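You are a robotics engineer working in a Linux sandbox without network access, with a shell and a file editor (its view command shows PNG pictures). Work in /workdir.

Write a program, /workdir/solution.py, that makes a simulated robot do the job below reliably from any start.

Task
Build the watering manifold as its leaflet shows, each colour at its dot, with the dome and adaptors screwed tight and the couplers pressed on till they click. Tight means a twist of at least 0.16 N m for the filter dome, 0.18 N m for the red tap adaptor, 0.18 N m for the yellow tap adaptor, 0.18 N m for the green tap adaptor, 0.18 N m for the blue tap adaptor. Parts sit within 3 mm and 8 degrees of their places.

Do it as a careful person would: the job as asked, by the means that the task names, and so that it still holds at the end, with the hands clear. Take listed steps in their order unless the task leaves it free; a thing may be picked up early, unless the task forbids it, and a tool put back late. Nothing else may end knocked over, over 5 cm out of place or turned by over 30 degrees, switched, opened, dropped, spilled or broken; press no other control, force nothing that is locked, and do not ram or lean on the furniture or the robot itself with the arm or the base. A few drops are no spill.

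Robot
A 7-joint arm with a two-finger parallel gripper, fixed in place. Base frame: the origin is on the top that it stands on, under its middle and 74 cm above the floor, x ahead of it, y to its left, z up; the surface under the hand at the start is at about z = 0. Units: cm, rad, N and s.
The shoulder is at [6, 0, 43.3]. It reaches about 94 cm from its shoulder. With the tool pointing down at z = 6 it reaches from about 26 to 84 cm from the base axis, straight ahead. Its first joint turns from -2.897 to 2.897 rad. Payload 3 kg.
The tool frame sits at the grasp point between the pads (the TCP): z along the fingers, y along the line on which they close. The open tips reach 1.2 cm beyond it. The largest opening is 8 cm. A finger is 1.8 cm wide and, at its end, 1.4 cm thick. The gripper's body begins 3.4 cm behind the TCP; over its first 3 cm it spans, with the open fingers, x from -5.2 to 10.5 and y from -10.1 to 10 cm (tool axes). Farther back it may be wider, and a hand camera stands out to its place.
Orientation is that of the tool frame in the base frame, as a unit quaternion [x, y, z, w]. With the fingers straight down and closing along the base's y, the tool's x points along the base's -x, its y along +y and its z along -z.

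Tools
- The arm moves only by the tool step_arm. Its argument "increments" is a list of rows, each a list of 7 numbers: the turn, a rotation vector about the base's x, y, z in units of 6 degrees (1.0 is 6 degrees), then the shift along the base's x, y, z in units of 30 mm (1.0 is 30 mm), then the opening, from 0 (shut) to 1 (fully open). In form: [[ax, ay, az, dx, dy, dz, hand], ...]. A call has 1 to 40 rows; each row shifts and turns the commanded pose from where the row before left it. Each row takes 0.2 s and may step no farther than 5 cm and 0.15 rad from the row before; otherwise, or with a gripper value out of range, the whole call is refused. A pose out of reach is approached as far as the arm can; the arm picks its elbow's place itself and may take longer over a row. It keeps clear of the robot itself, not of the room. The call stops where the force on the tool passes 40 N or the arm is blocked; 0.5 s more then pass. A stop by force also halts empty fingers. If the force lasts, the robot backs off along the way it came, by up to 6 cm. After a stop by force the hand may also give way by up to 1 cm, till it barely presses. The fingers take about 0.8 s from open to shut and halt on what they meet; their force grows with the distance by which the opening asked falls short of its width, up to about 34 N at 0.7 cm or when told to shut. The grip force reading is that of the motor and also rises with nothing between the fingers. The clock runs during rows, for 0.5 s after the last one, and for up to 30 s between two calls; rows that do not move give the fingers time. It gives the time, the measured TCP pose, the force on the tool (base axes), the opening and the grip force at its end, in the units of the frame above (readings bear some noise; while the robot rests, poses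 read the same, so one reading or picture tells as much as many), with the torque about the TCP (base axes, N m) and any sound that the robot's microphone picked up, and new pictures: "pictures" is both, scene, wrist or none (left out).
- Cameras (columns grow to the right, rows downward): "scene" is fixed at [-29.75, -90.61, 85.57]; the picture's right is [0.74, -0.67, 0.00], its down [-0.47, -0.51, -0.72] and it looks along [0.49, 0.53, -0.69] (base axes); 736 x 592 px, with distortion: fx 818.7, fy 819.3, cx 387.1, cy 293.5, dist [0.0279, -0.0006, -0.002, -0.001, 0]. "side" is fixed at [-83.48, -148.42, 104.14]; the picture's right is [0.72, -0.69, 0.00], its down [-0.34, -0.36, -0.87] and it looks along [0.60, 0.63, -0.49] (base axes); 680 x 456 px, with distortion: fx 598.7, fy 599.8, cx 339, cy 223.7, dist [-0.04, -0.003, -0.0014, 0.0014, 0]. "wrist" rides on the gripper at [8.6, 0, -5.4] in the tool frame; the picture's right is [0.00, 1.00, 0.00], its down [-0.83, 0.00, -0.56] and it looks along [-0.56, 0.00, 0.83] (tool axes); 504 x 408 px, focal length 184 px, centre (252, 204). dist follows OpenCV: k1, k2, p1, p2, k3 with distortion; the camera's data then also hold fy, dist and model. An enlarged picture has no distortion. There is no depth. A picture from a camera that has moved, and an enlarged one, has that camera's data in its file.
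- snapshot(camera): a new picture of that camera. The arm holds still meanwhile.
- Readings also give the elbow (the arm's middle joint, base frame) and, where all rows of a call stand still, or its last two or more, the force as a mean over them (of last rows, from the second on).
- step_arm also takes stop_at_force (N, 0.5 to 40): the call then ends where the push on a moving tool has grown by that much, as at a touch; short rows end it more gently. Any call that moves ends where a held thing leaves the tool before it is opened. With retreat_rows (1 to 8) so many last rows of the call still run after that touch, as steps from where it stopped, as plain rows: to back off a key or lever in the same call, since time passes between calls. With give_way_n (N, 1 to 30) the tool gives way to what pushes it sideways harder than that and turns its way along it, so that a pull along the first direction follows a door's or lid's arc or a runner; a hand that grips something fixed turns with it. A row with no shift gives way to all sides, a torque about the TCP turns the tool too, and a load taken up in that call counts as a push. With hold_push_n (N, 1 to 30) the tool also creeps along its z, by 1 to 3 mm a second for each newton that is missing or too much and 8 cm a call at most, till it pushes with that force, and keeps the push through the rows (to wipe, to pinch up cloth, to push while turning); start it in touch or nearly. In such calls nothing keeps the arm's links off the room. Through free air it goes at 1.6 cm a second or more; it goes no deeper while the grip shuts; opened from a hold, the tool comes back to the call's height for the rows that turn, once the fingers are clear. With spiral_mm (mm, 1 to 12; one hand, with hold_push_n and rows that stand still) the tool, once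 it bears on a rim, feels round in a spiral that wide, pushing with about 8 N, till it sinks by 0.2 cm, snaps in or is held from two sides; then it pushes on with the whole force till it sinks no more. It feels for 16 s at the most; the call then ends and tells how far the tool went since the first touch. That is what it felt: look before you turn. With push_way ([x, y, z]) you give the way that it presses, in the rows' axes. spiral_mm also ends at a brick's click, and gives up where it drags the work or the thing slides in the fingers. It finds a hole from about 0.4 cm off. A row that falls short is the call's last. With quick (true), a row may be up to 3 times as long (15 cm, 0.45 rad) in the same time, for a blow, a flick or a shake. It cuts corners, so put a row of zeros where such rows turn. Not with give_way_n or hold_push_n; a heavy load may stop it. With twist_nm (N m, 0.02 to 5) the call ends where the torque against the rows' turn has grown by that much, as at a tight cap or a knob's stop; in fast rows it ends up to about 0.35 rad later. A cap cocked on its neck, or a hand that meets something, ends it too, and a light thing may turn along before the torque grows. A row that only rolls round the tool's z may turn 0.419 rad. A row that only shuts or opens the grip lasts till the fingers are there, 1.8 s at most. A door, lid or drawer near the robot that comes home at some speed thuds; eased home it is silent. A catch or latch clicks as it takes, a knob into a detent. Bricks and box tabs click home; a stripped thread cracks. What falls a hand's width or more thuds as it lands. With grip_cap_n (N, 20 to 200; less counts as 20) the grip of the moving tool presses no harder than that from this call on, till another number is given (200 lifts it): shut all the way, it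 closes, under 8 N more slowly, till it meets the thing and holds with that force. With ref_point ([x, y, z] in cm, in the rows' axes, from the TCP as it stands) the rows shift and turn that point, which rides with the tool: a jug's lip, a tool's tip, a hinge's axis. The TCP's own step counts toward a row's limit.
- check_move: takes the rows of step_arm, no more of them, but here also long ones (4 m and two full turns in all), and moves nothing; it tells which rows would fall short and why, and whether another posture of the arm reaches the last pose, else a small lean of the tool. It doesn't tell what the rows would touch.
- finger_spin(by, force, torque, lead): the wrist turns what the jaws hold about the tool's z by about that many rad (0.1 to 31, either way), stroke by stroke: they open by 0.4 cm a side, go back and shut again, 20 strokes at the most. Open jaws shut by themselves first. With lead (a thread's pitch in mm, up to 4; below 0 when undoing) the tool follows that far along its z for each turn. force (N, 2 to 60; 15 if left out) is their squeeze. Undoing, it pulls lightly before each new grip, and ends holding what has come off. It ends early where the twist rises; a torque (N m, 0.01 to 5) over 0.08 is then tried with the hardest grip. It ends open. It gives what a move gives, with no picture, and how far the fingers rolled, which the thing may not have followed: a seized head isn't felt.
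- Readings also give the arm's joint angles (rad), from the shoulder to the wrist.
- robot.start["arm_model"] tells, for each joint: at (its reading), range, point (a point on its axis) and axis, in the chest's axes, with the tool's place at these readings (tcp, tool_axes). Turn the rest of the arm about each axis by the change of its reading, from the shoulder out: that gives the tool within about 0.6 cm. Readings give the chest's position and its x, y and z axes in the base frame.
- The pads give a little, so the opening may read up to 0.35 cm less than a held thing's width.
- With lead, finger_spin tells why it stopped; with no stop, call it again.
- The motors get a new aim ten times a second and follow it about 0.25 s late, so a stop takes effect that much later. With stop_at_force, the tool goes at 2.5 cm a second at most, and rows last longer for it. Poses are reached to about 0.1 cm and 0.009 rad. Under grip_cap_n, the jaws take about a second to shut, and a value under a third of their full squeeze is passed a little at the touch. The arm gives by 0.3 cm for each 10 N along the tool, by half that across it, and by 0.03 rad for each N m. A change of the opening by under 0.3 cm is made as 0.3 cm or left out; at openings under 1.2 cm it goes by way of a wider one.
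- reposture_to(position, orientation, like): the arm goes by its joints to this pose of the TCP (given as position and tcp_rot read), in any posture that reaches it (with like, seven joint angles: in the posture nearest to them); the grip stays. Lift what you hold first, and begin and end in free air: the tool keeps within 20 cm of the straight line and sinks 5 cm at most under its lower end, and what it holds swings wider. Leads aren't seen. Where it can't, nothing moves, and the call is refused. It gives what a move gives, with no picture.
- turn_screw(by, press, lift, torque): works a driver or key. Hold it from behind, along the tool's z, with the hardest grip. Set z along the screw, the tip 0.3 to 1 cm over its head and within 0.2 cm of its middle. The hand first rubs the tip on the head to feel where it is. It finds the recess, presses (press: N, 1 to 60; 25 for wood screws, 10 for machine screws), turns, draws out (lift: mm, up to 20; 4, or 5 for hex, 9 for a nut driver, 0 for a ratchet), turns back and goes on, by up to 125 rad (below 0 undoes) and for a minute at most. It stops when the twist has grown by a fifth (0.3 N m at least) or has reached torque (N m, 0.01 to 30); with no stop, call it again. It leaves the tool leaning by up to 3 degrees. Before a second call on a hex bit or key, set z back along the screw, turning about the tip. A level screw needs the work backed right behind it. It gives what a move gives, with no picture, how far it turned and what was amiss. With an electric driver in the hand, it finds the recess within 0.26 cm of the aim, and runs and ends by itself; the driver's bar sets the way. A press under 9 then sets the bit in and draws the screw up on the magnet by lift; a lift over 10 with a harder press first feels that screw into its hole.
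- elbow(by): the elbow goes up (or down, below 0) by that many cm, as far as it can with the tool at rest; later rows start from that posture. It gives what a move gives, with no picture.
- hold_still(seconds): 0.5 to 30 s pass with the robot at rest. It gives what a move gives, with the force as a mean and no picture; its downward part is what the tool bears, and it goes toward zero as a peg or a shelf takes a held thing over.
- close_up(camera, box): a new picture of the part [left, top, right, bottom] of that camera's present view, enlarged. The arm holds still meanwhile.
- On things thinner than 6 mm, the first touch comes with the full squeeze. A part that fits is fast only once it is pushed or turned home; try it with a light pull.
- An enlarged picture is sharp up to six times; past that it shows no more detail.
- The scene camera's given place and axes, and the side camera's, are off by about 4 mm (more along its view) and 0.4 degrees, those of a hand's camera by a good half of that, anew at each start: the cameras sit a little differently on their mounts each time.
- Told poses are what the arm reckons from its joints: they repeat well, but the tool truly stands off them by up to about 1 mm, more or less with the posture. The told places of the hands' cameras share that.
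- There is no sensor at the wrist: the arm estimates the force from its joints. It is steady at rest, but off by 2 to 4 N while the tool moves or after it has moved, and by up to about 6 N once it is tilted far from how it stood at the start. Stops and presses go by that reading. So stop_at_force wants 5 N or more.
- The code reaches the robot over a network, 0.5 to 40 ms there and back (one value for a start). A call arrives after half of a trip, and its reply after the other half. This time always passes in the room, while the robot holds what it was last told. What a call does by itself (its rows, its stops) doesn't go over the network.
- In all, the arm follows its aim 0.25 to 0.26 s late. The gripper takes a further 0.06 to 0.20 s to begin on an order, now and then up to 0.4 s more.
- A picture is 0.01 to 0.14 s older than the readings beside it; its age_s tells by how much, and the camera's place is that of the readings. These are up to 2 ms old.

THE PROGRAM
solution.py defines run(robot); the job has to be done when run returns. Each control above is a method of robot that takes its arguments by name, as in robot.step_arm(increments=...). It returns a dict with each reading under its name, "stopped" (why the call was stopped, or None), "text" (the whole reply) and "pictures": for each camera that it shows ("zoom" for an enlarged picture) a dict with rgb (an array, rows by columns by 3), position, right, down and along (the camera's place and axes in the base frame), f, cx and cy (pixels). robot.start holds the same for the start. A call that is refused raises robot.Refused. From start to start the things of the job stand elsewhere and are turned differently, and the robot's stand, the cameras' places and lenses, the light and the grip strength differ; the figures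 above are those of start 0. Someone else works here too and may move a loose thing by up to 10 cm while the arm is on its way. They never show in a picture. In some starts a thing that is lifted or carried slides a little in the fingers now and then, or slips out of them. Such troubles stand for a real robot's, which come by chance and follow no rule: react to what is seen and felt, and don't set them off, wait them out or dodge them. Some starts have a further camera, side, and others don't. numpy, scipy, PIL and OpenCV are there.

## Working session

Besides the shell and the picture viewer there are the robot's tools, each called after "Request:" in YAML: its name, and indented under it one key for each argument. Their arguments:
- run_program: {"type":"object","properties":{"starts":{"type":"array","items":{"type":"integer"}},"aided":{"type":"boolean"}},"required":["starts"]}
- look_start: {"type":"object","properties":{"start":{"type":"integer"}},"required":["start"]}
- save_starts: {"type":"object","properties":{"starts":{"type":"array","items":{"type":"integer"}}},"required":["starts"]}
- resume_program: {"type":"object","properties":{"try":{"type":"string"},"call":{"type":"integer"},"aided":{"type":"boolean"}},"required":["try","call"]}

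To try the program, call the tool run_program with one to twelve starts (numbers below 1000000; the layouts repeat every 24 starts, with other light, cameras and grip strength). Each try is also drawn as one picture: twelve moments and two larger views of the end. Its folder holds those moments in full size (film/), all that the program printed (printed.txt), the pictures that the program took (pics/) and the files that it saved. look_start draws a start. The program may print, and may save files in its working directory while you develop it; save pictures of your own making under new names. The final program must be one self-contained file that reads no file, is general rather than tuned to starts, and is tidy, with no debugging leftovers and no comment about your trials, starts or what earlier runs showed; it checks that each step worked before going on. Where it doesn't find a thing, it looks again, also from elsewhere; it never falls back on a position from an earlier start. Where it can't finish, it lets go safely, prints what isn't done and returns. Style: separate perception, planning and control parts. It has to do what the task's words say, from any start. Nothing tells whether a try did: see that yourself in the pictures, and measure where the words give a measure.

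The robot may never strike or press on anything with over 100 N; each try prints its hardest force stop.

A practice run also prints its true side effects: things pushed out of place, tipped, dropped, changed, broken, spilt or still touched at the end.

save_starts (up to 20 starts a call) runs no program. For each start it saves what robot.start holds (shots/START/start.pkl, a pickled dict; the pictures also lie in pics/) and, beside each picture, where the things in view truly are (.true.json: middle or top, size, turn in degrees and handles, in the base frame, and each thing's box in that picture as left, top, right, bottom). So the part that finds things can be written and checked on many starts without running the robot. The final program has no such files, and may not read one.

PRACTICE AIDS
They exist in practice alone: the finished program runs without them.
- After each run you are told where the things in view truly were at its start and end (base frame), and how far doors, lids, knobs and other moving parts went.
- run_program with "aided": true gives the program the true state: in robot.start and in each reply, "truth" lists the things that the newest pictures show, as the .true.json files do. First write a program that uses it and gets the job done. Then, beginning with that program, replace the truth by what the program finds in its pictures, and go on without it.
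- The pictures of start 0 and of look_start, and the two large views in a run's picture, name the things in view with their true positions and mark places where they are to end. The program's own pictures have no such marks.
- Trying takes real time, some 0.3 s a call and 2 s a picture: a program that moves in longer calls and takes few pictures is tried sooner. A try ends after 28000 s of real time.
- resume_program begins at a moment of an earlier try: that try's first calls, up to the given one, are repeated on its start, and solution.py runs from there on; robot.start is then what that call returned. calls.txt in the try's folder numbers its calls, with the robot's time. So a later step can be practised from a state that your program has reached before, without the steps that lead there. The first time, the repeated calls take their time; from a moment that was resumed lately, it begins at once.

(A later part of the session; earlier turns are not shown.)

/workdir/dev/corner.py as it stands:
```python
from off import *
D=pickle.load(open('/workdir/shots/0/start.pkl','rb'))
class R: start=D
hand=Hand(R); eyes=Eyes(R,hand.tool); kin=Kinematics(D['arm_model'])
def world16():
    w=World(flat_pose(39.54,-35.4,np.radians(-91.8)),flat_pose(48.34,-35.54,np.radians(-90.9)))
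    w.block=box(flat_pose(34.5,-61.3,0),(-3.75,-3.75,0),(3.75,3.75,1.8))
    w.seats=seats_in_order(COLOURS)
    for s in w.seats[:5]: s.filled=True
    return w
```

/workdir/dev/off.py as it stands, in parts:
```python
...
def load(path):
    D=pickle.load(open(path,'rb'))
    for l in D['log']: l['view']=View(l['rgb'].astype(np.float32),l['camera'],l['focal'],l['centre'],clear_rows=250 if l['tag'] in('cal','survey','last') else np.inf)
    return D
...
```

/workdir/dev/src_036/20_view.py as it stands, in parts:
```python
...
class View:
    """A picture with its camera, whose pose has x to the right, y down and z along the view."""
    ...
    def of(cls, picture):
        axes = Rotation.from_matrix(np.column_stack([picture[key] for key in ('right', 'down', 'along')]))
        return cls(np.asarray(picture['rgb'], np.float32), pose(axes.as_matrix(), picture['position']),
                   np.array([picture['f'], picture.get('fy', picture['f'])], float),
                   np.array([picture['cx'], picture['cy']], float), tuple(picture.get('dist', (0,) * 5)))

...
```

```bash
cd /workdir/dev; cat mk.sh; cat dbg.py; cat sum.sh; ls src; sed -n 315,416p ../solution.py
```

```text
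#!/bin/bash
cd /workdir/dev; cat src/[0-5]*.py "$@" > ../solution.py


# ---- development harness ----
import pickle, time, traceback
np.set_printoptions(precision=2, suppress=True, linewidth=200)
LIMIT=3600; LOG=[]; NOW={'hand':None,'truth':[]}
def say(*a):
    h=NOW['hand']; line='%6.1f '%(h.reply['time_s'] if h else 0)+' '.join(str(x) for x in a)
    with open('trace.txt','a') as f: f.write(line+'\n')
def short(p): return '%s %s %s t%d m%.2f'%(p.colour or '',p.shape.name.split()[-1],p.middle,round(np.degrees(p.tilt)),p.match)
def true_near(p,middle=None):
    m=p.middle if middle is None else middle
    T=[t for t in NOW['truth'] if p.shape.name in t['name'] and (p.colour or '') in t['name']]
    return min(T,key=lambda t:np.linalg.norm(t['centre']-m),default=None)
def wrap(owner,name,after=None,before=None):
    old=getattr(owner,name) if not isinstance(owner,dict) else owner[name]
    def new(*a,**k):
        if before: before(*a,**k)
        try: r=old(*a,**k)
        except Trouble as e:
            if not getattr(e,'said',0): e.said=1; say('TROUBLE in',name,':',e,'| tool',NOW['hand'].tool[:3,3],'w',NOW['hand'].width)
            raise
        if after: after(r,*a,**k)
        return r
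    if isinstance(owner,dict): owner[name]=new
    else: setattr(owner,name,new)
def keep(tag,view,**k):
    v=replace(view,rgb=cv2.imencode('.jpg',view.rgb.astype(np.uint8),[1,97,cv2.IMWRITE_JPEG_SAMPLING_FACTOR,cv2.IMWRITE_JPEG_SAMPLING_FACTOR_444])[1]).__dict__
    LOG.append(dict(tag=tag,view=v,t=NOW['hand'].reply['time_s'],truth=NOW['truth'],**k)); return len(LOG)-1
def pd(p): return dict(shape=p.shape.name,colour=p.colour,pose=p.pose,match=p.match)
def sd(S): return [(s.pose,s.half,s.margin) for s in S]
def a_identify(r,view,target,stances,colour,solids,likely=Z):
    n=keep('identify',view,likely=likely,target=target,stances=[(s.name,a,b) for s,a,b in stances],shapes=list(dict.fromkeys(s[0].name for s in stances)),colour=colour,solids=sd(solids),level=stances[0][2],part=pd(r)); t=true_near(r)
    say('  #%d %s'%(n,'identify' if len(stances)<12 else 'LEANING'),short(r),'d%.0f'%np.linalg.norm(view.eye-target),('err %s tilt %d dyaw %.0f'%(r.middle-t['centre'],t['tilt'],np.degrees(wrapped(np.arctan2(r.axis[1],r.axis[0])-np.radians(t['yaw'])))*(5<t['tilt']<175))) if t else '')
def pitch_of(p): return np.degrees(np.arctan2(p.axis[0],-p.axis[2]))
def a_inhand(r,view,tool,held,opening,grey):
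    n=keep('hand',view,tool=tool,held=pd(held),opening=opening,grey=grey,part=pd(r)); t=true_near(r,carry(tool,r.middle))
    say('  #%d in hand'%n,'thought',held.middle,'seen',r.middle-held.middle,'pitch %.1f m%.2f w%.2f'%(pitch_of(r),r.match,opening),('true %s tilt %d'%(carry(inverse(tool),t['centre'])-held.middle,t['tilt'])) if t else '')
def a_seat(r,view,part,solids,grey):
    n=keep('seat',view,nominal=pd(part),solids=sd(solids),grey=grey,part=pd(r)); t=true_near(r)
    say('  #%d on seat'%n,r.middle-part.middle,'m%.2f'%r.match,('true %s tilt %d'%(t['centre']-part.middle,t['tilt'])) if t else '')
G=globals()
wrap(Scout,'views_of_dots',lambda r,s,d: say('  #%d..'%[keep('cal',v,manifold=s.world.manifold) for pair in r for v in pair][0],'dots from',d,[len(find_dots(c,s.world.manifold,0.8)) for w,c in r]))
wrap(G,'identify',a_identify); wrap(G,'fit_in_hand',a_inhand); wrap(G,'fit_on_seat',a_seat)
wrap(G,'fit_manifold',lambda r,m,v,s: say('  manifold',r[0][:3,3],'%.2f'%np.degrees(yaw_of(r[0])),'n',len(s),'misfit %.3f'%r[1]))
wrap(G,'fit_camera_error',lambda r,m,v,s: say('  calibrated',r[0][:3,3],'%.2f'%np.degrees(yaw_of(r[0])),'n',list(map(len,s)),'misfit %.3f'%r[2],r[1][:3,3]))
wrap(Overview,'spots',lambda r,o: say('  #%d overview'%keep('overview',o.view,manifold=o.world.manifold,bench=o.world.bench),len(r),'spots'))
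wrap(Scout,'learn_bench',lambda r,s: say('  bench',s.world.bench[:2,3],'%.1f'%np.degrees(yaw_of(s.world.bench)),[(np.array(t['centre'][:2])-carry(s.world.bench,(0,9.5,0))[:2],t['yaw']) for t in NOW['truth'] if t['name']=='leaflet']))
wrap(Scout,'survey',lambda r,s: say('survey:',len(s.world.loose),'parts; block',bool(s.world.block)))
wrap(Scout,'look_round',before=lambda s,p,side=None: say(' look round',p))
wrap(Scout,'check_manifold',lambda r,s,sh: r>0.15 and say('  manifold moved %.2f'%r))
wrap(Builder,'fill',lambda r,s,seat: say('DONE',seat),lambda s,seat: say('SEAT',seat))
wrap(Builder,'next_move',lambda r,s,seat: say(' move',short(r.part),'open',r.opening,'skew %.0f'%np.degrees(np.arcsin(abs(r.pick.tool[:3,1]@r.part.axis))),'z',r.pick.tool[:3,2],'cost %.1f'%r.pick.cost,*(('to',r.place.tool[:3,3],'%.1f'%r.place.cost) if r.place else ())))
wrap(Builder,'pick',lambda r,s,m: say(' picked' if r else ' NOT AS PLANNED','w',s.hand.width))
wrap(Hand,'touch',lambda r,s,g,expected=0: (r>0 or expected>0.3) and say('  touch left %.2f'%r,'at',s.tool[:3,3],'lateral',(s.tool[:3,3]-g[:3,3])[:2]))
wrap(Hand,'feel_for_bore',lambda r,s,mm: say('  SPIRAL',mm,s.tool[:3,3],str(s.reply['stopped'])[:40],s.force))
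wrap(Hand,'press',lambda r,s,until: say('  pressed',s.tool[:3,3],s.sounds))
wrap(Hand,'shove',lambda r,s: say('  SHOVE',s.tool[:3,3],s.sounds))
TW=[]
wrap(Driver,'roll',lambda r,s,*a,**k: TW.append(s.twist))
def a_screw(r,s,home,seat): say('  screwed',r,'free',np.array(TW[:12]),'then',np.array(TW[12:]),'force',s.force); TW.clear()
wrap(Hand,'screw',a_screw)
wrap(Hand,'resists_pull',lambda r,s: say('  PULL',r))
for n in ('set_down','approach','lower','fasten','recover','free_hand','put_away','reach_for','fetch'): wrap(Builder,n)
wrap(Hand,'travel')
def a_note(r,s,reply,aim=None):
    NOW['hand']=s
    st=reply.get('stopped')
    if reply['time_s']>LIMIT: raise KeyError('time guard')
    if st and 'as much as was asked' not in st: 'it sank' in st or say('  STOP',st[:110],s.tool[:3,3],s.joints)
    if reply.get('heard') and 'snap' not in str(reply['heard']): say('  HEARD',reply['heard'])
wrap(Driver,'note',a_note)
class Spy:
    def __init__(s,r): s.r=r; s.start=r.start; s.Refused=r.Refused
    def __getattr__(s,n):
        f=getattr(s.r,n)
        def g(*a,**k):
            try: r=f(*a,**k)
            except s.r.Refused as e: say('  REFUSED',n,str(e)[:90]); raise
            if r.get('pictures') and 'truth' in r: NOW['truth']=r['truth']
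            return r
        return g
plain_run=run
def run(robot):
    t0=time.time()
    try: plain_run(Spy(robot))
    except Exception: say(traceback.format_exc()); print(traceback.format_exc()[-1200:])
    finally:
        pickle.dump(LOG,open('log.pkl','wb')); say('real %.0f s'%(time.time()-t0))

wrap(Scout,'follow_leaflet',lambda r,s: say('  LEAFLET slid',s.world.slid[:2,3],'%.1f'%np.degrees(yaw_of(s.world.foot)),[(np.array(t['centre'][:2])-carry(s.world.foot,(0,9.5,0))[:2],t['yaw']) for t in s.eyes.robot.snapshot(camera='wrist').get('truth',[]) if t['name']=='leaflet']))
wrap(Planner,'leaflet_push',lambda r,s,part,j: say('  PUSH',r and (r[0].tool[:3,3],r[0].tool[:3,2],r[1])))
#!/bin/bash
for d in /workdir/runs/$1*; do echo "== $(basename $d) spirals $(grep -c SPIRAL $d/trace.txt) $(tail -1 $d/trace.txt)"; grep "TROUBLE\|STOP\|HEARD\|REFUSED\|NOT AS\|moved\|SHOVE\|PULL\|PUSH\|LEAFLET\|screwed False" $d/trace.txt | sed -e 's/stopped in row//' -e 's/the force on the tool passed its limit at/F/' -e 's/(the readings are from after the stop); the[a-z ]*//' | cut -c1-140 | head -${2:-30}; done
00_head.py
10_kit.py
20_view.py
22_parts.py
23_stock.py
24_eyes.py
30_arm.py
31_paths.py
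32_plans.py
50_driver.py
51_hand.py
55_scout.py
58_job.py
            + [Seat(COUPLER, colour, x, 9.1, 9.8, 11.4, 'click') for x, colour in outlets])


@dataclass
class World:
    """What is known of the bench and of the things on it."""
    manifold: np.ndarray
    bench: np.ndarray
    block: Solid = None
    loose: list = field(default_factory=list)
    seats: list = field(default_factory=list)
    slid: np.ndarray = field(default_factory=pose)      # the leaflet's foot in the bench's frame

    def on_seat(self, seat, bottom=None):
        frame = self.manifold @ pose(position=(seat.x, 0, seat.home if bottom is None else bottom))
        return Part(seat.shape, seat.colour, frame)

    @property
    def foot(self):
        return self.bench @ self.slid

    def with_leaflet_slid(self, by):
        return replace(self, slid=shifted(self.slid, by * X))

    def leaflet(self):
        half = LEAFLET_WIDTH / 2
        return box(leaflet_face(self.foot), (-half, 0, -9), (half, LEAFLET_HEIGHT, 0), margin=0.5)

    def walls(self):
        return [box(self.bench, (-300, BENCH_BACK, 0), (300, 300, 300)),
                box(self.bench, (-300, -300, 0), (-BENCH_HALF_WIDTH, 300, 300)),
                box(self.bench, (BENCH_HALF_WIDTH, -300, 0), (300, 300, 60))]

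    def plate(self):
        return box(self.manifold, (-18, -5.5, 0), (18, 5.5, PLATE_TOP))

    def pipework(self, without=None):
        """The manifold above its plate, with the parts that are on it."""
        frame = self.manifold
        return ([box(frame, (-18, -1.9, PLATE_TOP), (16.8, 1.9, 5.5)),
                 post(frame, 2.3, PLATE_TOP, 5.9, x=HOUSING_X), post(frame, 1.95, 5.9, RIM_HEIGHT, x=HOUSING_X)]
                + [post(frame, 1.3, 5.5, RIM_HEIGHT, x=x) for x in OUTLET_X]
                + [solid for seat in self.seats if seat.filled and seat is not without
                   for solid in self.on_seat(seat).solids()])

    def solids(self, without=None):
        """Everything that stands on the bench or round it, but for one loose part or that of one seat."""
        return (self.walls() + [self.leaflet(), self.plate()] + self.pipework(without) + [self.block] * bool(self.block)
                + [solid for part in self.loose if part is not without for solid in part.solids()])

    def tallest(self):
        return max([RIM_HEIGHT] + [seat.home + seat.shape.length for seat in self.seats if seat.filled])

    def level_at(self, place, reach=0.0):
        """The height of the surface under a place or within reach of it: the plate, the block or the bench."""
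        for solid, height in ((self.plate(), PLATE_TOP), (self.block, BLOCK_HEIGHT)):
            if solid and solid.distance(np.array([*place[:2], 0.75])) < reach:
                return height
        return 0.0

    def note(self, part):
        """Count a part among the loose ones, instead of what was thought to be at its place or to be that part."""
        self.loose = [other for other in self.loose
                      if not (part.overlaps(other) or part.beyond_doubt and part.is_twin_of(other))] + [part]

    def forget(self, part):
        self.loose = [other for other in self.loose if other is not part]

    def parts_for(self, seat):
        return [part for part in self.loose if part.shape is seat.shape and part.colour == seat.colour]

    def lacks(self, shape, colour):
        """Whether fewer loose parts of a kind are known than there are empty seats for them."""
        seats = [seat for seat in self.seats if seat.shape is shape and seat.colour == colour and not seat.filled]
        return bool(seats) and len(self.parts_for(seats[0])) < len(seats)

    def all_known(self):
        return not any(self.lacks(seat.shape, seat.colour) for seat in self.seats)


# ======================================================================================
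# Perception: pictures and paints
# ======================================================================================

HUES = {'red': 2, 'orange': 20, 'wood': 29, 'brass': 42, 'yellow': 47, 'green': 128, 'blue': -140}
HUE_SPREADS = {'red': 12, 'orange': 9, 'brass': 16, 'yellow': 12, 'green': 36, 'blue': 24}
OPPONENTS = np.array([[2 / 3, 0], [-1 / 3, 3 ** -0.5], [-1 / 3, -3 ** -0.5]], np.float32)


def ramp(value, start, end):
    return np.clip((value - start) / (end - start), 0, 1)


def lookup(image, pixels):
    """Bilinear samples of an image; nan outside it."""
    flat = np.nan_to_num(pixels.reshape(-1, 2) - 0.5, nan=-9).astype(np.float32)
    count, width = len(flat), 1024
    flat = np.vstack([flat, np.zeros((-count % width, 2), np.float32)]).reshape(-1, width, 2)
    values = cv2.remap(image, flat, None, cv2.INTER_LINEAR, borderMode=cv2.BORDER_CONSTANT, borderValue=(np.nan,) * 4)
    return values.reshape(-1, *image.shape[2:])[:count].reshape(pixels.shape[:-1] + image.shape[2:])
```

```bash
cd /workdir; sed -n 1118,1382p solution.py; grep -n "BENCH_" solution.py | head -20
```

```text
# ======================================================================================

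SHOULDER = np.array([6.0, 0.0, 43.3])
UPPER_ARM = np.array([8.25, 0.0, 31.6])
FOREARM = np.array([-8.25, 0.0, 38.4])
WRIST_TO_TCP = np.array([-8.8, 0.0, 20.7])
JOINT_AXES = (Z, Y, Z, Y, Z, Y, Z)
FULL_OPENING = 8.0

# Spheres that cover the links: (link, joint they are measured from, offset, radius).
LINK_SPHERES = (
    [(2, 0, (0, 0, z), 6.5) for z in (12, 19, 26)]
    + [(2, 1, (0, y, 0), 6.5) for y in (-5, 5)]
    + [(4, 2, (0, 0, z), 6.2) for z in (-31, -25, -19)]
    + [(4, 2, (0, y, z), 4.2) for y in (-6, 6) for z in (-14, -8)]
    + [(5, 2, (0, y, 0), 5.2) for y in (-6, 0, 6)]
    + [(5, 2, (-8.8, 0, z), 4.8) for z in (-4, 0, 4, 7.5)]
    + [(5, 2, (-4.4, y, 0), 4.5) for y in (-2, 2)])
LINK_RADII = np.array([sphere[3] for sphere in LINK_SPHERES])
OUTER_LINKS = np.array([sphere[1] == 2 and sphere[2][2] > -15 for sphere in LINK_SPHERES])

STAND = [box(pose(), (-19.8, -13.3, 6.8), (14.5, 22.2, 10.0)),
         post(pose(), 12.5, 0.0, 7.0),
         post(pose(), 4.0, 10.0, 150.0, x=-16.0, y=18.0)]
TRUNK = [box(pose(), (-10.0, -9.5, 10.0), (8.0, 9.5, 22.0)),
         post(pose(), 7.3, 10.0, 32.0, x=SHOULDER[0]),
         post(pose(), 11.5, 33.0, 50.0, x=SHOULDER[0])]
BODY = STAND + TRUNK
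YOKE = box(pose(), (0, -5.5, 0), (0, 5.5, 0), margin=9.8)   # about the shoulder; it turns with the first joint


def forward(joints):
    """The links' rotations, the places of shoulder, elbow and wrist, and the tool's pose."""
    joints = np.asarray(joints, float)
    rotations = [spin(Z, joints[..., 0])]
    for i in range(1, 7):
        rotations.append(rotations[-1] @ spin(JOINT_AXES[i], joints[..., i]))
    elbow = SHOULDER + rotations[2] @ UPPER_ARM
    wrist = elbow + rotations[3] @ FOREARM
    return rotations, (SHOULDER, elbow, wrist), pose(rotations[6], wrist + rotations[5] @ WRIST_TO_TCP)


def tool_pose(joints):
    return forward(joints)[2]


def postures(tools, rolls):
    """Joint angles for n tool poses and m angles of the last joint: (n, 4 m, 7), nan where none."""
    last = np.broadcast_to(rolls, (len(tools), np.shape(rolls)[-1]))
    link6 = tools[:, None, :3, :3] @ spin(Z, -last)
    reach = tools[:, None, :3, 3] - link6 @ WRIST_TO_TCP - SHOULDER
    upper, fore = np.linalg.norm(UPPER_ARM), np.linalg.norm(FOREARM)
    kink = np.arctan2(UPPER_ARM[0], UPPER_ARM[2]) - np.arctan2(FOREARM[0], FOREARM[2])
    in6 = np.einsum('nmij,nmi->nmj', link6, reach)
    found = []
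    with np.errstate(invalid='ignore'):
        q4 = kink + np.arccos((np.sum(reach ** 2, axis=-1) - upper ** 2 - fore ** 2) / (2 * upper * fore))
        in4 = spin(Y, -q4) @ UPPER_ARM + FOREARM
        swing = np.arccos(in4[..., 2] / np.hypot(in6[..., 0], in6[..., 2]))
    for side in (1, -1):
        q6 = wrapped(side * swing - np.arctan2(in6[..., 0], in6[..., 2]))
        in5 = (spin(Y, q6) @ in6[..., None])[..., 0]
        q5 = wrapped(np.arctan2(0, in4[..., 0]) - np.arctan2(in5[..., 1], in5[..., 0]))
        link3 = link6 @ spin(Y, -q6) @ spin(Z, -q5) @ spin(Y, -q4)
        for lean in (1, -1):
            q1 = np.arctan2(lean * link3[..., 1, 2], lean * link3[..., 0, 2])
            q2 = lean * np.arccos(np.clip(link3[..., 2, 2], -1, 1))
            q3 = np.arctan2(lean * link3[..., 2, 1], -lean * link3[..., 2, 0])
            found.append(np.stack([q1, q2, q3, q4, q5, q6, last], axis=-1))
    return np.concatenate(found, axis=1)


def lattice(low, high, step):
    """Points on the faces of a box."""
    axes = [np.linspace(a, b, max(2, int(np.ceil((b - a) / step)) + 1)) for a, b in zip(low, high)]
    points = np.array(list(product(*axes)))
    return points[(np.isclose(points, low) | np.isclose(points, high)).any(axis=1)]


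@cache
def hand_pieces(opening):
    """The two fingers, the palm, and the fittings and camera beside it, as point sets in the tool frame."""
    tip = lattice((-0.95, 0, -0.55), (0.95, 1.45, 1.2), 0.9)
    shank = [lattice((-1.0, y, z), (1.0, y + 0.8, z), 1.0) for y, z in ((1.2, -1.4), (1.8, -2.3), (1.8, -3.2))]
    finger = np.vstack([tip, *shank]) + (0, opening / 2, 0)
    palm = np.vstack([lattice((-1.9, -10.1, -3.4), (1.9, 10.1, -3.4), 1.05)]
                     + [lattice((-x, -10.2, z), (x, 10.2, z), 1.9) for x, z in ((2.25, -5.5), (2.55, -8), (2.85, -11))])
    camera = carry(pose(spin(Y, -0.6), (9.3, 0, -6.65)), lattice((-1.3,) * 3, (1.3,) * 3, 1.3))
    return [finger, finger * (1, -1, 1), palm, camera,
            lattice((-5.2, -2.0, -8.3), (-2.9, 2.0, -4.5), 1.35),
            np.linspace((3.0, 0, -9.0), (8.0, 0, -6.8), 5),
            lattice((-3.5, -9.0, -15.0), (3.5, 10.4, -11.5), 3.3)]


def clearance(points, solids, radii=0.0):
    """The least distance from each of n point clouds (n, m, 3) to the solids."""
    least = np.full(len(points), np.inf)
    middle = points.mean(axis=1)
    spread = np.max(np.linalg.norm(points - middle[:, None], axis=-1) + radii, axis=1)
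    for solid in solids:
        near = solid.distance(middle) - spread < np.minimum(least, 6.0)
        if near.any():
            least[near] = np.minimum(least[near], (solid.distance(points[near]) - radii).min(axis=1))
    return np.minimum(least, 6.0)


def cramped(room, enough=2.0):
    """What it costs to have so little room."""
    return 3 * np.square(1 - np.minimum(room, enough) / enough)


def hand_clearance(tools, opening, solids):
    """The least distance from the hand to the solids, for a stack of tool poses of any shape."""
    flat = tools.reshape(-1, 4, 4)
    gaps = [clearance(carry(flat, piece), solids) for piece in hand_pieces(opening)]
    return np.min(gaps, axis=0).reshape(tools.shape[:-2])


def hand_solids(tool, opening):
    """The fingers and the palm, as things that hide what lies behind them."""
    fingers = [((-0.95, 0, -0.55), (0.95, 1.45, 1.2)), ((-1.05, 0.3, -3.4), (1.05, 2.6, -0.55))]
    return [box(tool, (-2.0, -10.2, -6.0), (2.0, 10.2, -3.4))] + [
        box(tool @ pose(spin(Z, side)) @ pose(position=(0, opening / 2, 0)), low, high, margin=0.05)
        for side in (0, np.pi) for low, high in fingers]


def link_centres(joints):
    rotations, anchors, _ = forward(joints)
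    return np.stack([anchors[joint] + rotations[link] @ np.array(offset, float)
                     for link, joint, offset, _ in LINK_SPHERES], axis=-2)


def arm_clearance(joints, solids):
    centres = link_centres(joints)
    outer, radii = centres[:, OUTER_LINKS], LINK_RADII[OUTER_LINKS]
    return np.min([clearance(centres, solids + STAND + [BENCH_TOP], LINK_RADII), clearance(outer, TRUNK, radii),
                   clearance((outer - SHOULDER) @ spin(Z, joints[:, 0]), [YOKE], radii)], axis=0)


class Kinematics:
    """Chooses postures for tool poses and finds free ways between postures."""

    LIMIT_MARGIN = 0.07
    ARM_MARGIN = 1.0

    def __init__(self, arm_model):
        self.low, self.high = np.array(arm_model['range'], float).T

    def strain(self, joints):
        """How awkward a posture is; infinite beyond the joints' ends."""
        room = np.minimum(joints - self.low, self.high - joints) - self.LIMIT_MARGIN
        cost = (np.sum(np.square(np.maximum(0.35 - room, 0) / 0.28), axis=-1)
                + 0.25 * joints[..., 2] ** 2 + 0.3 * joints[..., 4] ** 2
                + 6 * np.maximum(-0.45 - joints[..., 1], 0) + 2 * np.maximum(0.9 - joints[..., 3], 0))
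        with np.errstate(invalid='ignore'):
            return np.where((room > 0).all(axis=-1) & (joints[..., 3] > 0.62), cost, np.inf)

    def solve(self, strokes, solids, near=None, pull=0.15, roll=0.0):
        """The best postures along each stroke of tool poses (n, k, 4, 4), and their cost.

        They leave the last joint room to roll on by `roll`."""
        count, length = strokes.shape[:2]
        rolls = np.arange(self.low[6], self.high[6] - roll, 0.06)
        joints = postures(strokes.reshape(-1, 4, 4), rolls).reshape(count, length, 4 * len(rolls), 7).swapaxes(1, 2)
        cost = self.strain(joints).max(axis=2)
        if length > 1:
            cost = cost + 3 * np.maximum(np.abs(np.diff(joints, axis=2)).max(axis=(2, 3)) - 0.35, 0)
        if near is not None:
            cost = cost + pull * np.linalg.norm(joints[:, :, 0] - near, axis=-1)
        cost = np.nan_to_num(cost, nan=np.inf, posinf=np.inf)
        best, best_cost = np.zeros((count, length, 7)), np.full(count, np.inf)
        for choice in np.argsort(cost, axis=1).T[:24:2]:
            rows = np.flatnonzero(cost[np.arange(count), choice] < best_cost)
            if not len(rows):
                break
            tried = joints[rows, choice[rows]]
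            room = arm_clearance(tried.reshape(-1, 7), solids).reshape(-1, length).min(axis=1)
            total = cost[rows, choice[rows]] + np.where(room > self.ARM_MARGIN, 1.5 * cramped(room, 5.5), np.inf)
            better = total < best_cost[rows]
            best[rows[better]], best_cost[rows[better]] = tried[better], total[better]
        return best, best_cost

    def leg_is_free(self, start, goal, solids, layer, opening, load):
        """Whether the straight way between two postures keeps clear, easing off near its ends."""
        joints = np.linspace(start, goal, int(np.abs(goal - start).max() / 0.03) + 3)
        tools = tool_pose(joints)
        from_start, to_goal = (np.linalg.norm(tools[:, :3, 3] - end[:3, 3], axis=1) for end in tools[[0, -1]])

        def keeps(gap, wanted, rise=0.15):
            eased = np.minimum(gap[0] + rise * from_start, gap[-1] + rise * to_goal) - 0.25
            return (gap >= np.minimum(wanted, eased)).all()

        return (keeps(hand_clearance(tools, opening, [layer]), 1.0, 0.05) and keeps(arm_clearance(joints, solids), 1.5)
                and keeps(hand_clearance(tools, opening, solids + BODY), 2.0)
                and (load is None or keeps(clearance(carry(tools, load), solids + BODY + [layer]), 2.0)))

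    def raised(self, joints, height, solids, inward=0.0):
        """A posture near the given one with the tool at a height, and drawn in towards the shoulder."""
        tool = tool_pose(joints)
        outward = (tool[:3, 3] - SHOULDER) * (1, 1, 0)
        radius = np.linalg.norm(outward)
        goal = shifted(tool, max(height - tool[2, 3], 0) * Z + inward * (38 - radius) * unit(outward))
        return self.nearest(joints, goal, solids)

    def nearest(self, joints, tool, solids):
        """A posture for a pose of the tool, near the given one; or None."""
        found, cost = self.solve(tool[None, None], solids, near=joints, pull=3.0)
        return found[0, 0] if np.isfinite(cost[0]) else None

    def way(self, start, goal, solids, layer, opening, load=None):
        """Postures that lead from start to goal, as low as the things on the bench allow; or None."""
        def free(a, b):
            return self.leg_is_free(a, b, solids, layer, opening, load)

        def roomy(joints):
            return (joints is not None and np.isfinite(self.strain(joints))
                    and hand_clearance(tool_pose(joints), opening, solids + BODY + [layer]) > 1.0
                    and arm_clearance(joints[None], solids)[0] > self.ARM_MARGIN)

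        if free(start, goal):
            return [goal]
        trees = [[start]], [[goal]]
        for side, via in self.vias(start, goal, solids):
            if not roomy(via):
                continue
            branches = sorted(trees[side], key=lambda branch: self.length(branch + [via]))
            branch = next((branch + [via] for branch in branches[:5] if free(branch[-1], via)), None)
            if branch is None:
                continue
            trees[side].append(branch)
            for way in sorted((branch + other[::-1] for other in trees[1 - side]), key=self.length)[:5]:
                if free(via, way[len(branch)]):
                    return way[::1 - 2 * side][1:]
        return None

    def vias(self, start, goal, solids):
        """Postures to go by, each with the end (0 or 1) that it is tried from: above the ends, then anywhere."""
        for height, inward in product((6.5, 8, 10, 13, 16, 21, 27, 34, 42), (0.0, 0.6)):
            yield from enumerate(self.raised(end, height, solids, inward) for end in (start, goal))
            yield 0, self.raised((start + goal) / 2, height, solids, inward)
        chance = np.random.default_rng(0)
        for count in range(400):
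            via = start + chance.uniform(-0.1, 1.1, 7) * (goal - start) + chance.normal(0, 0.15 + count / 800, 7)
            yield count % 2, via

    @staticmethod
    def length(way):
        return np.linalg.norm(np.diff(way, axis=0), axis=1).sum()


# ======================================================================================
# Planning: grasps
# ======================================================================================

DOWN = np.diag([-1.0, 1.0, -1.0])
YAWS = np.radians(np.arange(0, 360, 15))
PAD_CENTRE = 0.32       # beyond the TCP
LIFT = 6.5              # of the hand over the pose in which it grasps or lets go
UPRIGHT = 0.12          # a part that is tilted less stands upright
STROKE = np.pi / 2      # of the hand as it screws
FINGERTIP = 1.2         # beyond the TCP
SLANTS = np.array([spin(Z, yaw) @ DOWN @ spin(Y, pitch) @ spin(X, roll) for yaw, pitch, roll in np.radians(
    list(product(range(0, 360, 10), range(-54, 55, 18), range(-22, 23, 11))))])


280:BENCH_HALF_WIDTH, BENCH_FRONT, BENCH_BACK = 55.0, -58.0, 19.0
282:BENCH_TOP = box(pose(), (-300, -300, -50), (300, 300, 0))
344:        return [box(self.bench, (-300, BENCH_BACK, 0), (300, 300, 300)),
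345:                box(self.bench, (-300, -300, 0), (-BENCH_HALF_WIDTH, 300, 300)),
346:                box(self.bench, (BENCH_HALF_WIDTH, -300, 0), (300, 300, 60))]
1010:        low = np.maximum(middle - span, np.array([-BENCH_HALF_WIDTH, BENCH_FRONT]) + self.BORDER)
1011:        high = np.minimum(middle + span, np.array([BENCH_HALF_WIDTH, BENCH_BACK]) - self.BORDER)
1026:        masks.append(box(world.foot, (-LEAFLET_WIDTH / 2 - 1, -1, 0), (LEAFLET_WIDTH / 2 + 1, BENCH_BACK, 2)))
1253:    return np.min([clearance(centres, solids + STAND + [BENCH_TOP], LINK_RADII), clearance(outer, TRUNK, radii),
1536:        layer = replace(BENCH_TOP, margin=6.0 if load is None else 0.5)
1571:        room = hand_clearance(tools, FULL_OPENING, solids + BODY + [replace(BENCH_TOP, margin=6.0)])
```

```bash
cd /workdir/dev; cp ../solution.py solution_038_final.py; cat off.py; grep -h -B3 "slipped out" ../runs/03[3-6]*/trace.txt 2>/dev/null | cut -c1-170 | head -40; grep -l "on the floor" -r ../runs/*/printed.txt 2>/dev/null
```

```text
from lib import *
import pickle,glob,time
from PIL import Image
np.set_printoptions(precision=2,suppress=True,linewidth=200)
def load(path):
    D=pickle.load(open(path,'rb'))
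    for l in D['log']: l['view']=View(l['rgb'].astype(np.float32),l['camera'],l['focal'],l['centre'],clear_rows=250 if l['tag'] in('cal','survey','last') else np.inf)
    return D
def calibrate(D,tag='calzoom'):
    V=[l['view'] for l in D['log'] if l['tag']==tag]
    M=find_manifold(V[:1]); S=[(v,n,p) for v in V for n,c,p in find_dots(v,M,0.8)]
    M,E,err=fit_manifold(M,S,True); return M,E,err,len(S)
def draw(view,part,size=300,radius=4.5):
    p=view.patch(part.middle,radius,size/2/radius); im=np.ascontiguousarray(np.nan_to_num(p.rgb).clip(0,255).astype(np.uint8))
    pts,_,w=Sketch(part.shape,part.pose,p.eye).edges()
    for u in p.project(carry(part.pose,pts)):
        cv2.circle(im,tuple(np.round((u-.5)*16).astype(int)),12,(255,0,255),-1,cv2.LINE_AA,4)
    cv2.putText(im,'%s %d %.2f'%(part.shape.name[-7:],round(np.degrees(part.tilt)),part.match),(3,14),0,.5,(0,0,0),3);cv2.putText(im,'%s %d %.2f'%(part.shape.name[-7:],round(np.degrees(part.tilt)),part.match),(3,14),0,.5,(255,255,255))
    return im
def sheet(ims,cols,out):
    h=max(i.shape[0] for i in ims); w=max(i.shape[1] for i in ims); m=np.zeros((h*((len(ims)+cols-1)//cols),w*cols,3),np.uint8)
    for k,i in enumerate(ims): m[k//cols*h:k//cols*h+i.shape[0],k%cols*w:k%cols*w+i.shape[1]]=i
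    Image.fromarray(m).save(out)
def kinds(name):
    c=name.split()[0]
    if c in COLOURS: return (ADAPTOR,COUPLER),c
    return (SCREEN,DOME,INSERT),None
1436.2   #88 identify blue coupler [ 23.33 -46.98   1.5 ] t90 m0.71 d18 err [-0.07 -0.08  0.  ] tilt 90 dyaw 0
1445.1  picked w 2.92
1454.3   STOP the held thing left the tool; the commanded pose is now the measured one [ 24.76 -45.75   8.  ] [-1.57  0.8   0.3   1.92  0.1   1.   -2.66]
1454.3 TROUBLE in travel : the part slipped out of the fingers | tool [ 24.76 -45.75   8.  ] w 0.0
```

```bash
cd /workdir/dev; cat lib.sh; cat > t82.py <<'E'
from off import *
import json
R='/workdir/runs/038_start177/pics/'
def V(n):
    j=json.load(open(R+n+'.json')); j=j.get('camera',j) if isinstance(j.get('camera'),dict) else j
    return View.of(dict(j,rgb=np.array(Image.open(R+n+'.png').convert('RGB')))),j
v,j=V('497_wrist')
for px in ((386,10),(385,90),(384,165)):
    d=np.array(j['along'])+(px[0]-252)/184*np.array(j['right'])+(px[1]-204)/184*np.array(j['down']); e=np.array(j['position'])
    print('edge',e-d*e[2]/d[2])
v,j=V('501_wrist')
for px in ((70,30),(200,230)):
    d=np.array(j['along'])+(px[0]-252)/184*np.array(j['right'])+(px[1]-204)/184*np.array(j['down']); e=np.array(j['position'])
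    print('edge',e-d*e[2]/d[2])
E
python3 t82.py; sed -n 1,60p bench_data.pkl >/dev/null; ls t7*.py; sed -n 1,50p t75.py | cut -c1-220
```

```text
#!/bin/bash
cd /workdir/dev; cat src/*.py > lib.py
edge [-10.55 -34.21   0.  ]
edge [-10.55 -25.01   0.  ]
edge [-10.56  -8.6    0.  ]
edge [-10.59 -13.24   0.  ]
edge [-11.49 -46.82   0.  ]
t7.py
t70.py
t71.py
t72.py
t73.py
t74.py
t75.py
t76.py
t77.py
t78.py
t79.py
from corner import *
w=world16(); part=Part(INSERT,None,INSERT.resting((56.76,-60.72),0,0)); w.loose=[part]
P=Planner(kin,eyes,w); J=hand.joints
t=time.time(); p=P.leaflet_push(part,J); print('%.1fs'%(time.time()-t),p and (p[0].tool,p[0].lift,p[0].cost,p[1]))
```

```bash
cd /workdir; cat > solution.py <<'E'
def run(robot):
    s = robot.start
    print(s['time_s'], s['position'], s['width'], s['stopped'], s.get('heard'), s['joint angles'])
    r = robot.snapshot(camera='scene')
    print([t for t in r.get('truth', []) if 'red tap' in t['name']])
    r = robot.snapshot(camera='wrist')
    print([t for t in r.get('truth', []) if 'red tap' in t['name']])
E
```

```text
(no output)
```

Request:
resume_program:
  try: "038_start177"
  call: 446
  aided: true

```text
start 177: the program ran to its end; ended at 643 s after 2 calls; force stops 0; side effects: mf adaptor red on the floor; picture: runs/039_start177/film.png
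truly, at the start (base frame, cm): watering manifold middle [38.7, -29.6, 3.8], turned -87.0 degrees; filter screen middle [23.6, -29.8, 3.0], turned -167.0 degrees; flow insert middle [17.3, -68.3, 1.3], turned 7.0 degrees; flow insert middle [51.5, -67.1, 1.3], turned 57.0 degrees; flow insert middle [27.1, -53.7, 1.3], turned 34.0 degrees; flow insert middle [22.5, -59.1, 1.3], turned -136.0 degrees; filter dome middle [29.0, 0.4, 2.4], turned -163.0 degrees; red tap adaptor middle [6.7, -22.1, 1.6], turned -57.0 degrees; red hose coupler middle [16.2, -53.7, 3.0], turned -175.0 degrees; yellow tap adaptor middle [15.7, -20.1, 1.6], turned 37.0 degrees; yellow hose coupler middle [22.2, -36.3, 1.5], turned 96.0 degrees; green tap adaptor middle [18.9, -2.1, 1.6], turned -83.0 degrees; green hose coupler middle [11.1, -61.7, 3.0], turned 173.0 degrees; blue tap adaptor middle [27.3, -22.4, 1.6], turned -28.0 degrees; blue hose coupler middle [21.7, -49.4, 3.0], turned 167.0 degrees; leaflet middle [57.9, -34.8, 13.3], turned -90.0 degrees
truly, at the end (base frame, cm): watering manifold middle [38.7, -29.5, 3.8], turned -88.0 degrees; filter screen middle [38.1, -16.0, 9.0], turned -4.0 degrees; flow insert middle [39.3, -43.0, 7.6], turned 37.0 degrees; flow insert middle [39.0, -36.5, 7.6], turned 17.0 degrees; flow insert middle [38.5, -23.5, 7.6], turned 50.0 degrees; flow insert middle [38.7, -30.1, 7.6], turned -107.0 degrees; filter dome middle [38.1, -16.0, 9.5], turned 143.0 degrees; red tap adaptor middle [31.5, -26.0, -66.7], turned -58.0 degrees; red hose coupler middle [16.2, -53.7, 3.0], turned -175.0 degrees; yellow tap adaptor middle [15.7, -20.1, 1.6], turned 37.0 degrees; yellow hose coupler middle [22.2, -36.3, 1.5], turned 96.0 degrees; green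 tap adaptor middle [18.9, -2.1, 1.6], turned -83.0 degrees; green hose coupler middle [11.1, -61.7, 3.0], turned 173.0 degrees; blue tap adaptor middle [27.3, -22.4, 1.6], turned -28.0 degrees; blue hose coupler middle [21.7, -49.4, 3.0], turned 167.0 degrees; insert block middle [34.5, -61.3, 0.9], turned -90.0 degrees
643.4 [6.52, -33.81, 6.4] 1.0 None thud, thud [-1.504, 0.658, -0.002, 2.278, -0.131, 0.977, -1.607]
[{'name': 'red tap adaptor', 'centre': [30.1, -26.7, -68.3], 'size': [3.2, 3.2, 5.0], 'yaw': -63.0, 'tilt': 24, 'foot_top_z': [-71.4, -65.2]}]
[{'name': 'red tap adaptor', 'centre': [31.5, -26.0, -66.7], 'size': [3.2, 3.2, 5.0], 'yaw': -58.0, 'tilt': 22, 'foot_top_z': [-69.6, -63.8]}]
```

```bash
cd /workdir/dev; cat corner.py | cut -c1-200
```

```text
from off import *
D=pickle.load(open('/workdir/shots/0/start.pkl','rb'))
class R: start=D
hand=Hand(R); eyes=Eyes(R,hand.tool); kin=Kinematics(D['arm_model'])
def world16():
    w=World(flat_pose(39.54,-35.4,np.radians(-91.8)),flat_pose(48.34,-35.54,np.radians(-90.9)))
    w.block=box(flat_pose(34.5,-61.3,0),(-3.75,-3.75,0),(3.75,3.75,1.8))
    w.seats=seats_in_order(COLOURS)
    for s in w.seats[:5]: s.filled=True
    return w
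```

```bash
cd /workdir; md5sum dev/solution_038_final.py; cat > solution.py <<'E'
def run(robot):
    s = robot.start
    print(s['time_s'], s['position'], s['width'], s['stopped'], s.get('heard'), s['joint angles'], s['grasp_force'])
    for camera in ('scene', 'wrist'):
        r = robot.snapshot(camera=camera)
        print([t for t in r.get('truth', []) if 'red tap' in t['name']])
E
```

```text
8239e00b3e8546f9252d101e4789651c  dev/solution_038_final.py
```

Request:
resume_program:
  try: "038_start177"
  call: 444
  aided: true

```text
start 177: the program ran to its end; ended at 641 s after 2 calls; force stops 0; side effects: mf adaptor red is still touched; picture: runs/040_start177/film.png
truly, at the start (base frame, cm): watering manifold middle [38.7, -29.6, 3.8], turned -87.0 degrees; filter screen middle [23.6, -29.8, 3.0], turned -167.0 degrees; flow insert middle [17.3, -68.3, 1.3], turned 7.0 degrees; flow insert middle [51.5, -67.1, 1.3], turned 57.0 degrees; flow insert middle [27.1, -53.7, 1.3], turned 34.0 degrees; flow insert middle [22.5, -59.1, 1.3], turned -136.0 degrees; filter dome middle [29.0, 0.4, 2.4], turned -163.0 degrees; red tap adaptor middle [6.7, -22.1, 1.6], turned -57.0 degrees; red hose coupler middle [16.2, -53.7, 3.0], turned -175.0 degrees; yellow tap adaptor middle [15.7, -20.1, 1.6], turned 37.0 degrees; yellow hose coupler middle [22.2, -36.3, 1.5], turned 96.0 degrees; green tap adaptor middle [18.9, -2.1, 1.6], turned -83.0 degrees; green hose coupler middle [11.1, -61.7, 3.0], turned 173.0 degrees; blue tap adaptor middle [27.3, -22.4, 1.6], turned -28.0 degrees; blue hose coupler middle [21.7, -49.4, 3.0], turned 167.0 degrees; leaflet middle [57.9, -34.8, 13.3], turned -90.0 degrees
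truly, at the end (base frame, cm): watering manifold middle [38.7, -29.5, 3.8], turned -88.0 degrees; filter screen middle [38.1, -16.0, 9.0], turned -4.0 degrees; flow insert middle [39.3, -43.0, 7.6], turned 37.0 degrees; flow insert middle [39.0, -36.5, 7.6], turned 17.0 degrees; flow insert middle [38.5, -23.5, 7.6], turned 50.0 degrees; flow insert middle [38.7, -30.1, 7.6], turned -107.0 degrees; filter dome middle [38.1, -16.0, 9.5], turned 143.0 degrees; red tap adaptor middle [5.6, -31.6, 5.7], turned -22.0 degrees; red hose coupler middle [16.2, -53.7, 3.0], turned -175.0 degrees; yellow tap adaptor middle [15.7, -20.1, 1.6], turned 37.0 degrees; yellow hose coupler middle [22.2, -36.3, 1.5], turned 96.0 degrees; green hose coupler middle [11.1, -61.7, 3.0], turned 173.0 degrees; blue tap adaptor middle [27.3, -22.4, 1.6], turned -28.0 degrees; blue hose coupler middle [21.7, -49.4, 3.0], turned 167.0 degrees; insert block middle [34.5, -61.3, 0.9], turned -90.0 degrees
641.2 [6.13, -31.69, 6.16] 3.12 None None [-1.491, 0.627, -0.01, 2.368, -0.182, 0.894, -1.902] 29.8
[{'name': 'red tap adaptor', 'centre': [5.6, -31.6, 5.7], 'size': [3.2, 3.2, 5.0], 'yaw': -22.0, 'tilt': 74, 'foot_top_z': [2.9, 8.6]}]
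[{'name': 'red tap adaptor', 'centre': [5.6, -31.6, 5.7], 'size': [3.2, 3.2, 5.0], 'yaw': -22.0, 'tilt': 74, 'foot_top_z': [2.9, 8.6]}]
```

Request:
resume_program:
  try: "038_start177"
  call: 445
  aided: true

```text
start 177: the program ran to its end; ended at 642 s after 2 calls; force stops 0; side effects: mf adaptor red is still touched; picture: runs/041_start177/film.png
truly, at the start (base frame, cm): watering manifold middle [38.7, -29.6, 3.8], turned -87.0 degrees; filter screen middle [23.6, -29.8, 3.0], turned -167.0 degrees; flow insert middle [17.3, -68.3, 1.3], turned 7.0 degrees; flow insert middle [51.5, -67.1, 1.3], turned 57.0 degrees; flow insert middle [27.1, -53.7, 1.3], turned 34.0 degrees; flow insert middle [22.5, -59.1, 1.3], turned -136.0 degrees; filter dome middle [29.0, 0.4, 2.4], turned -163.0 degrees; red tap adaptor middle [6.7, -22.1, 1.6], turned -57.0 degrees; red hose coupler middle [16.2, -53.7, 3.0], turned -175.0 degrees; yellow tap adaptor middle [15.7, -20.1, 1.6], turned 37.0 degrees; yellow hose coupler middle [22.2, -36.3, 1.5], turned 96.0 degrees; green tap adaptor middle [18.9, -2.1, 1.6], turned -83.0 degrees; green hose coupler middle [11.1, -61.7, 3.0], turned 173.0 degrees; blue tap adaptor middle [27.3, -22.4, 1.6], turned -28.0 degrees; blue hose coupler middle [21.7, -49.4, 3.0], turned 167.0 degrees; leaflet middle [57.9, -34.8, 13.3], turned -90.0 degrees
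truly, at the end (base frame, cm): watering manifold middle [38.7, -29.5, 3.8], turned -88.0 degrees; filter screen middle [38.1, -16.0, 9.0], turned -4.0 degrees; flow insert middle [39.3, -43.0, 7.6], turned 37.0 degrees; flow insert middle [39.0, -36.5, 7.6], turned 17.0 degrees; flow insert middle [38.5, -23.5, 7.6], turned 50.0 degrees; flow insert middle [38.7, -30.1, 7.6], turned -107.0 degrees; filter dome middle [38.1, -16.0, 9.5], turned 143.0 degrees; red tap adaptor middle [6.0, -34.3, 6.2], turned -37.0 degrees; red hose coupler middle [16.2, -53.7, 3.0], turned -175.0 degrees; yellow tap adaptor middle [15.7, -20.1, 1.6], turned 37.0 degrees; yellow hose coupler middle [22.2, -36.3, 1.5], turned 96.0 degrees; green tap adaptor middle [18.9, -2.1, 1.6], turned -83.0 degrees; green hose coupler middle [11.1, -61.7, 3.0], turned 173.0 degrees; blue tap adaptor middle [27.3, -22.4, 1.6], turned -28.0 degrees; blue hose coupler middle [21.7, -49.4, 3.0], turned 167.0 degrees; insert block middle [34.5, -61.3, 0.9], turned -90.0 degrees
642.4 [6.63, -34.6, 6.48] 3.12 None None [-1.511, 0.672, -0.002, 2.241, -0.101, 1.009, -1.503] 29.8
[{'name': 'red tap adaptor', 'centre': [6.0, -34.3, 6.2], 'size': [3.2, 3.2, 5.0], 'yaw': -37.0, 'tilt': 62, 'foot_top_z': [3.0, 9.3]}]
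[{'name': 'red tap adaptor', 'centre': [6.0, -34.3, 6.2], 'size': [3.2, 3.2, 5.0], 'yaw': -37.0, 'tilt': 62, 'foot_top_z': [3.0, 9.3]}]
```

```bash
cd /workdir; cp dev/solution_038_final.py solution.py; md5sum solution.py; grep -n "squeeze" solution.py | head; sed -n 154,223p solution.py; grep -h "left the tool" runs/*/trace.txt | wc -l; ls runs/*/trace.txt | wc -l
```

```text
8239e00b3e8546f9252d101e4789651c  solution.py
166:    squeeze: float = 200.0  # cap on the grip, in N
201:    rests=(0, 90), stack=((1.25, 0, 6.0),), barrel=(0.2, 5.8), hold=5.2, girth=2.45, squeeze=20.0)
205:    rests=(0, 90, 180), stack=((2.4, 0, 6.4),), barrel=(1.7, 6.1), hold=5.0, girth=4.7, squeeze=20.0)
1865:        self.set_opening(0.0, grip_cap_n=shape.squeeze)
1882:        self.step(rows, tool, [release_for(shape)] * (len(rows) - 1) + [0.0], grip_cap_n=shape.squeeze)

@dataclass(eq=False)
class Shape:
    """A turned part. Its outline runs from the middle of its bottom round to that of its top,
    as (radius, height, paint of the face that starts there); 'own' is the part's own colour."""
    name: str
    outline: tuple
    rests: tuple        # tilts of the axis, in degrees, at which it stays put on the bench
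    stack: tuple        # cylinders that enclose it, each as radius, bottom and top
    barrel: tuple       # bottom and top of the stretch that is gripped from the side
    hold: float         # height of the TCP over the part's bottom when it is held from above
    girth: float        # width between the pads when it is held so
    squeeze: float = 200.0  # cap on the grip, in N

    @cached_property
    def profile(self):
        return np.array([corner[:2] for corner in self.outline], float)

    @cached_property
    def length(self):
        return self.profile[:, 1].max()

    @cached_property
    def radius(self):
        return self.profile[:, 0].max()

    @cached_property
    def middle(self):
        return np.array([0, 0, self.length / 2])

    @cached_property
    def hull(self):
        return np.vstack([ring(radius, z, 12) for radius, z in self.profile if radius > 0])

    def fits_grip(self, width):
        return abs(width - self.girth) < 0.35

    def resting(self, place, tilt, heading, level=0.0):
        """The pose with its middle over a place, its axis tilted towards a heading, on a level surface."""
        axis = spin(Z, heading) @ (np.sin(tilt), 0, np.cos(tilt))
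        lowest = np.min((self.profile[:, 1] - self.length / 2) * np.cos(tilt) - self.profile[:, 0] * np.sin(tilt))
        return axis_pose(np.array([*place[:2], level - lowest]) - self.length / 2 * axis, axis)


SCREEN = Shape('filter screen', (
    (0, 0, 'light'), (1.12, 0, 'light'), (1.25, 0.15, 'orange'), (1.25, 0.6, 'grey'), (1.25, 2.8, 'orange'),
    (1.25, 3.2, 'grey'), (1.25, 5.4, 'orange'), (1.25, 5.85, 'light'), (1.12, 6.0, 'light'), (0, 6.0, None)),
    rests=(0, 90), stack=((1.25, 0, 6.0),), barrel=(0.2, 5.8), hold=5.2, girth=2.45, squeeze=20.0)
DOME = Shape('filter dome', (
    (0, 1.5, 'pale'), (2.05, 1.5, 'dim'), (2.05, 0, 'dim'), (2.4, 0, 'black'), (2.4, 1.6, 'black'),
    (2.3, 1.7, 'pale'), (2.3, 6.1, 'pale'), (2.0, 6.4, 'pale'), (0, 6.4, None)),
    rests=(0, 90, 180), stack=((2.4, 0, 6.4),), barrel=(1.7, 6.1), hold=5.0, girth=4.7, squeeze=20.0)
INSERT = Shape('flow insert', (
    (0, 0, 'white'), (0.62, 0, 'white'), (0.72, 0.1, 'white'), (0.72, 1.15, 'white'), (1.1, 1.15, 'white'),
    (1.1, 1.45, 'white'), (0.65, 1.45, 'white'), (0.65, 2.4, 'white'), (0.57, 2.5, 'white'), (0, 2.5, None)),
    rests=(0, 71, 116, 180), stack=((0.72, 0, 1.15), (1.1, 1.15, 1.45), (0.65, 1.45, 2.5)), barrel=(1.15, 1.45),
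    hold=2.95, girth=1.2)
INSERT_FOOT = 1.23      # an insert that is wider between the pads stands on its head
ADAPTOR = Shape('tap adaptor', (
    (0, 2.0, 'own'), (1.3, 2.0, 'own'), (1.3, 0, 'own'), (1.6, 0, 'own'), (1.6, 2.5, 'own'), (1.48, 2.7, 'own'),
    (0.78, 2.7, 'own'), (0.78, 4.25, 'black'), (0.78, 4.5, 'own'), (0.78, 4.7, 'own'), (0.55, 5.0, 'own'),
    (0, 5.0, None)),
    rests=(0, 90, 110), stack=((1.6, 0, 2.7), (0.78, 2.7, 5.0)), barrel=(0.0, 2.5), hold=2.3, girth=3.1)
COUPLER = Shape('hose coupler', (
    (0, 2.3, 'dim'), (0.9, 2.3, 'own'), (0.9, 0, 'own'), (1.5, 0, 'own'), (1.5, 2.4, 'own'), (1.36, 2.4, 'grey'),
    (1.36, 3.7, 'grey'), (0.8, 4.35, 'grey'), (0.36, 4.35, 'grey'), (0.42, 5.45, 'grey'), (0.3, 6.0, 'grey'),
    (0, 6.0, None)),
    rests=(0, 90, 115), stack=((1.5, 0, 4.0), (0.55, 4.0, 6.0)), barrel=(0.0, 2.4), hold=3.75, girth=2.6)


61
84
```

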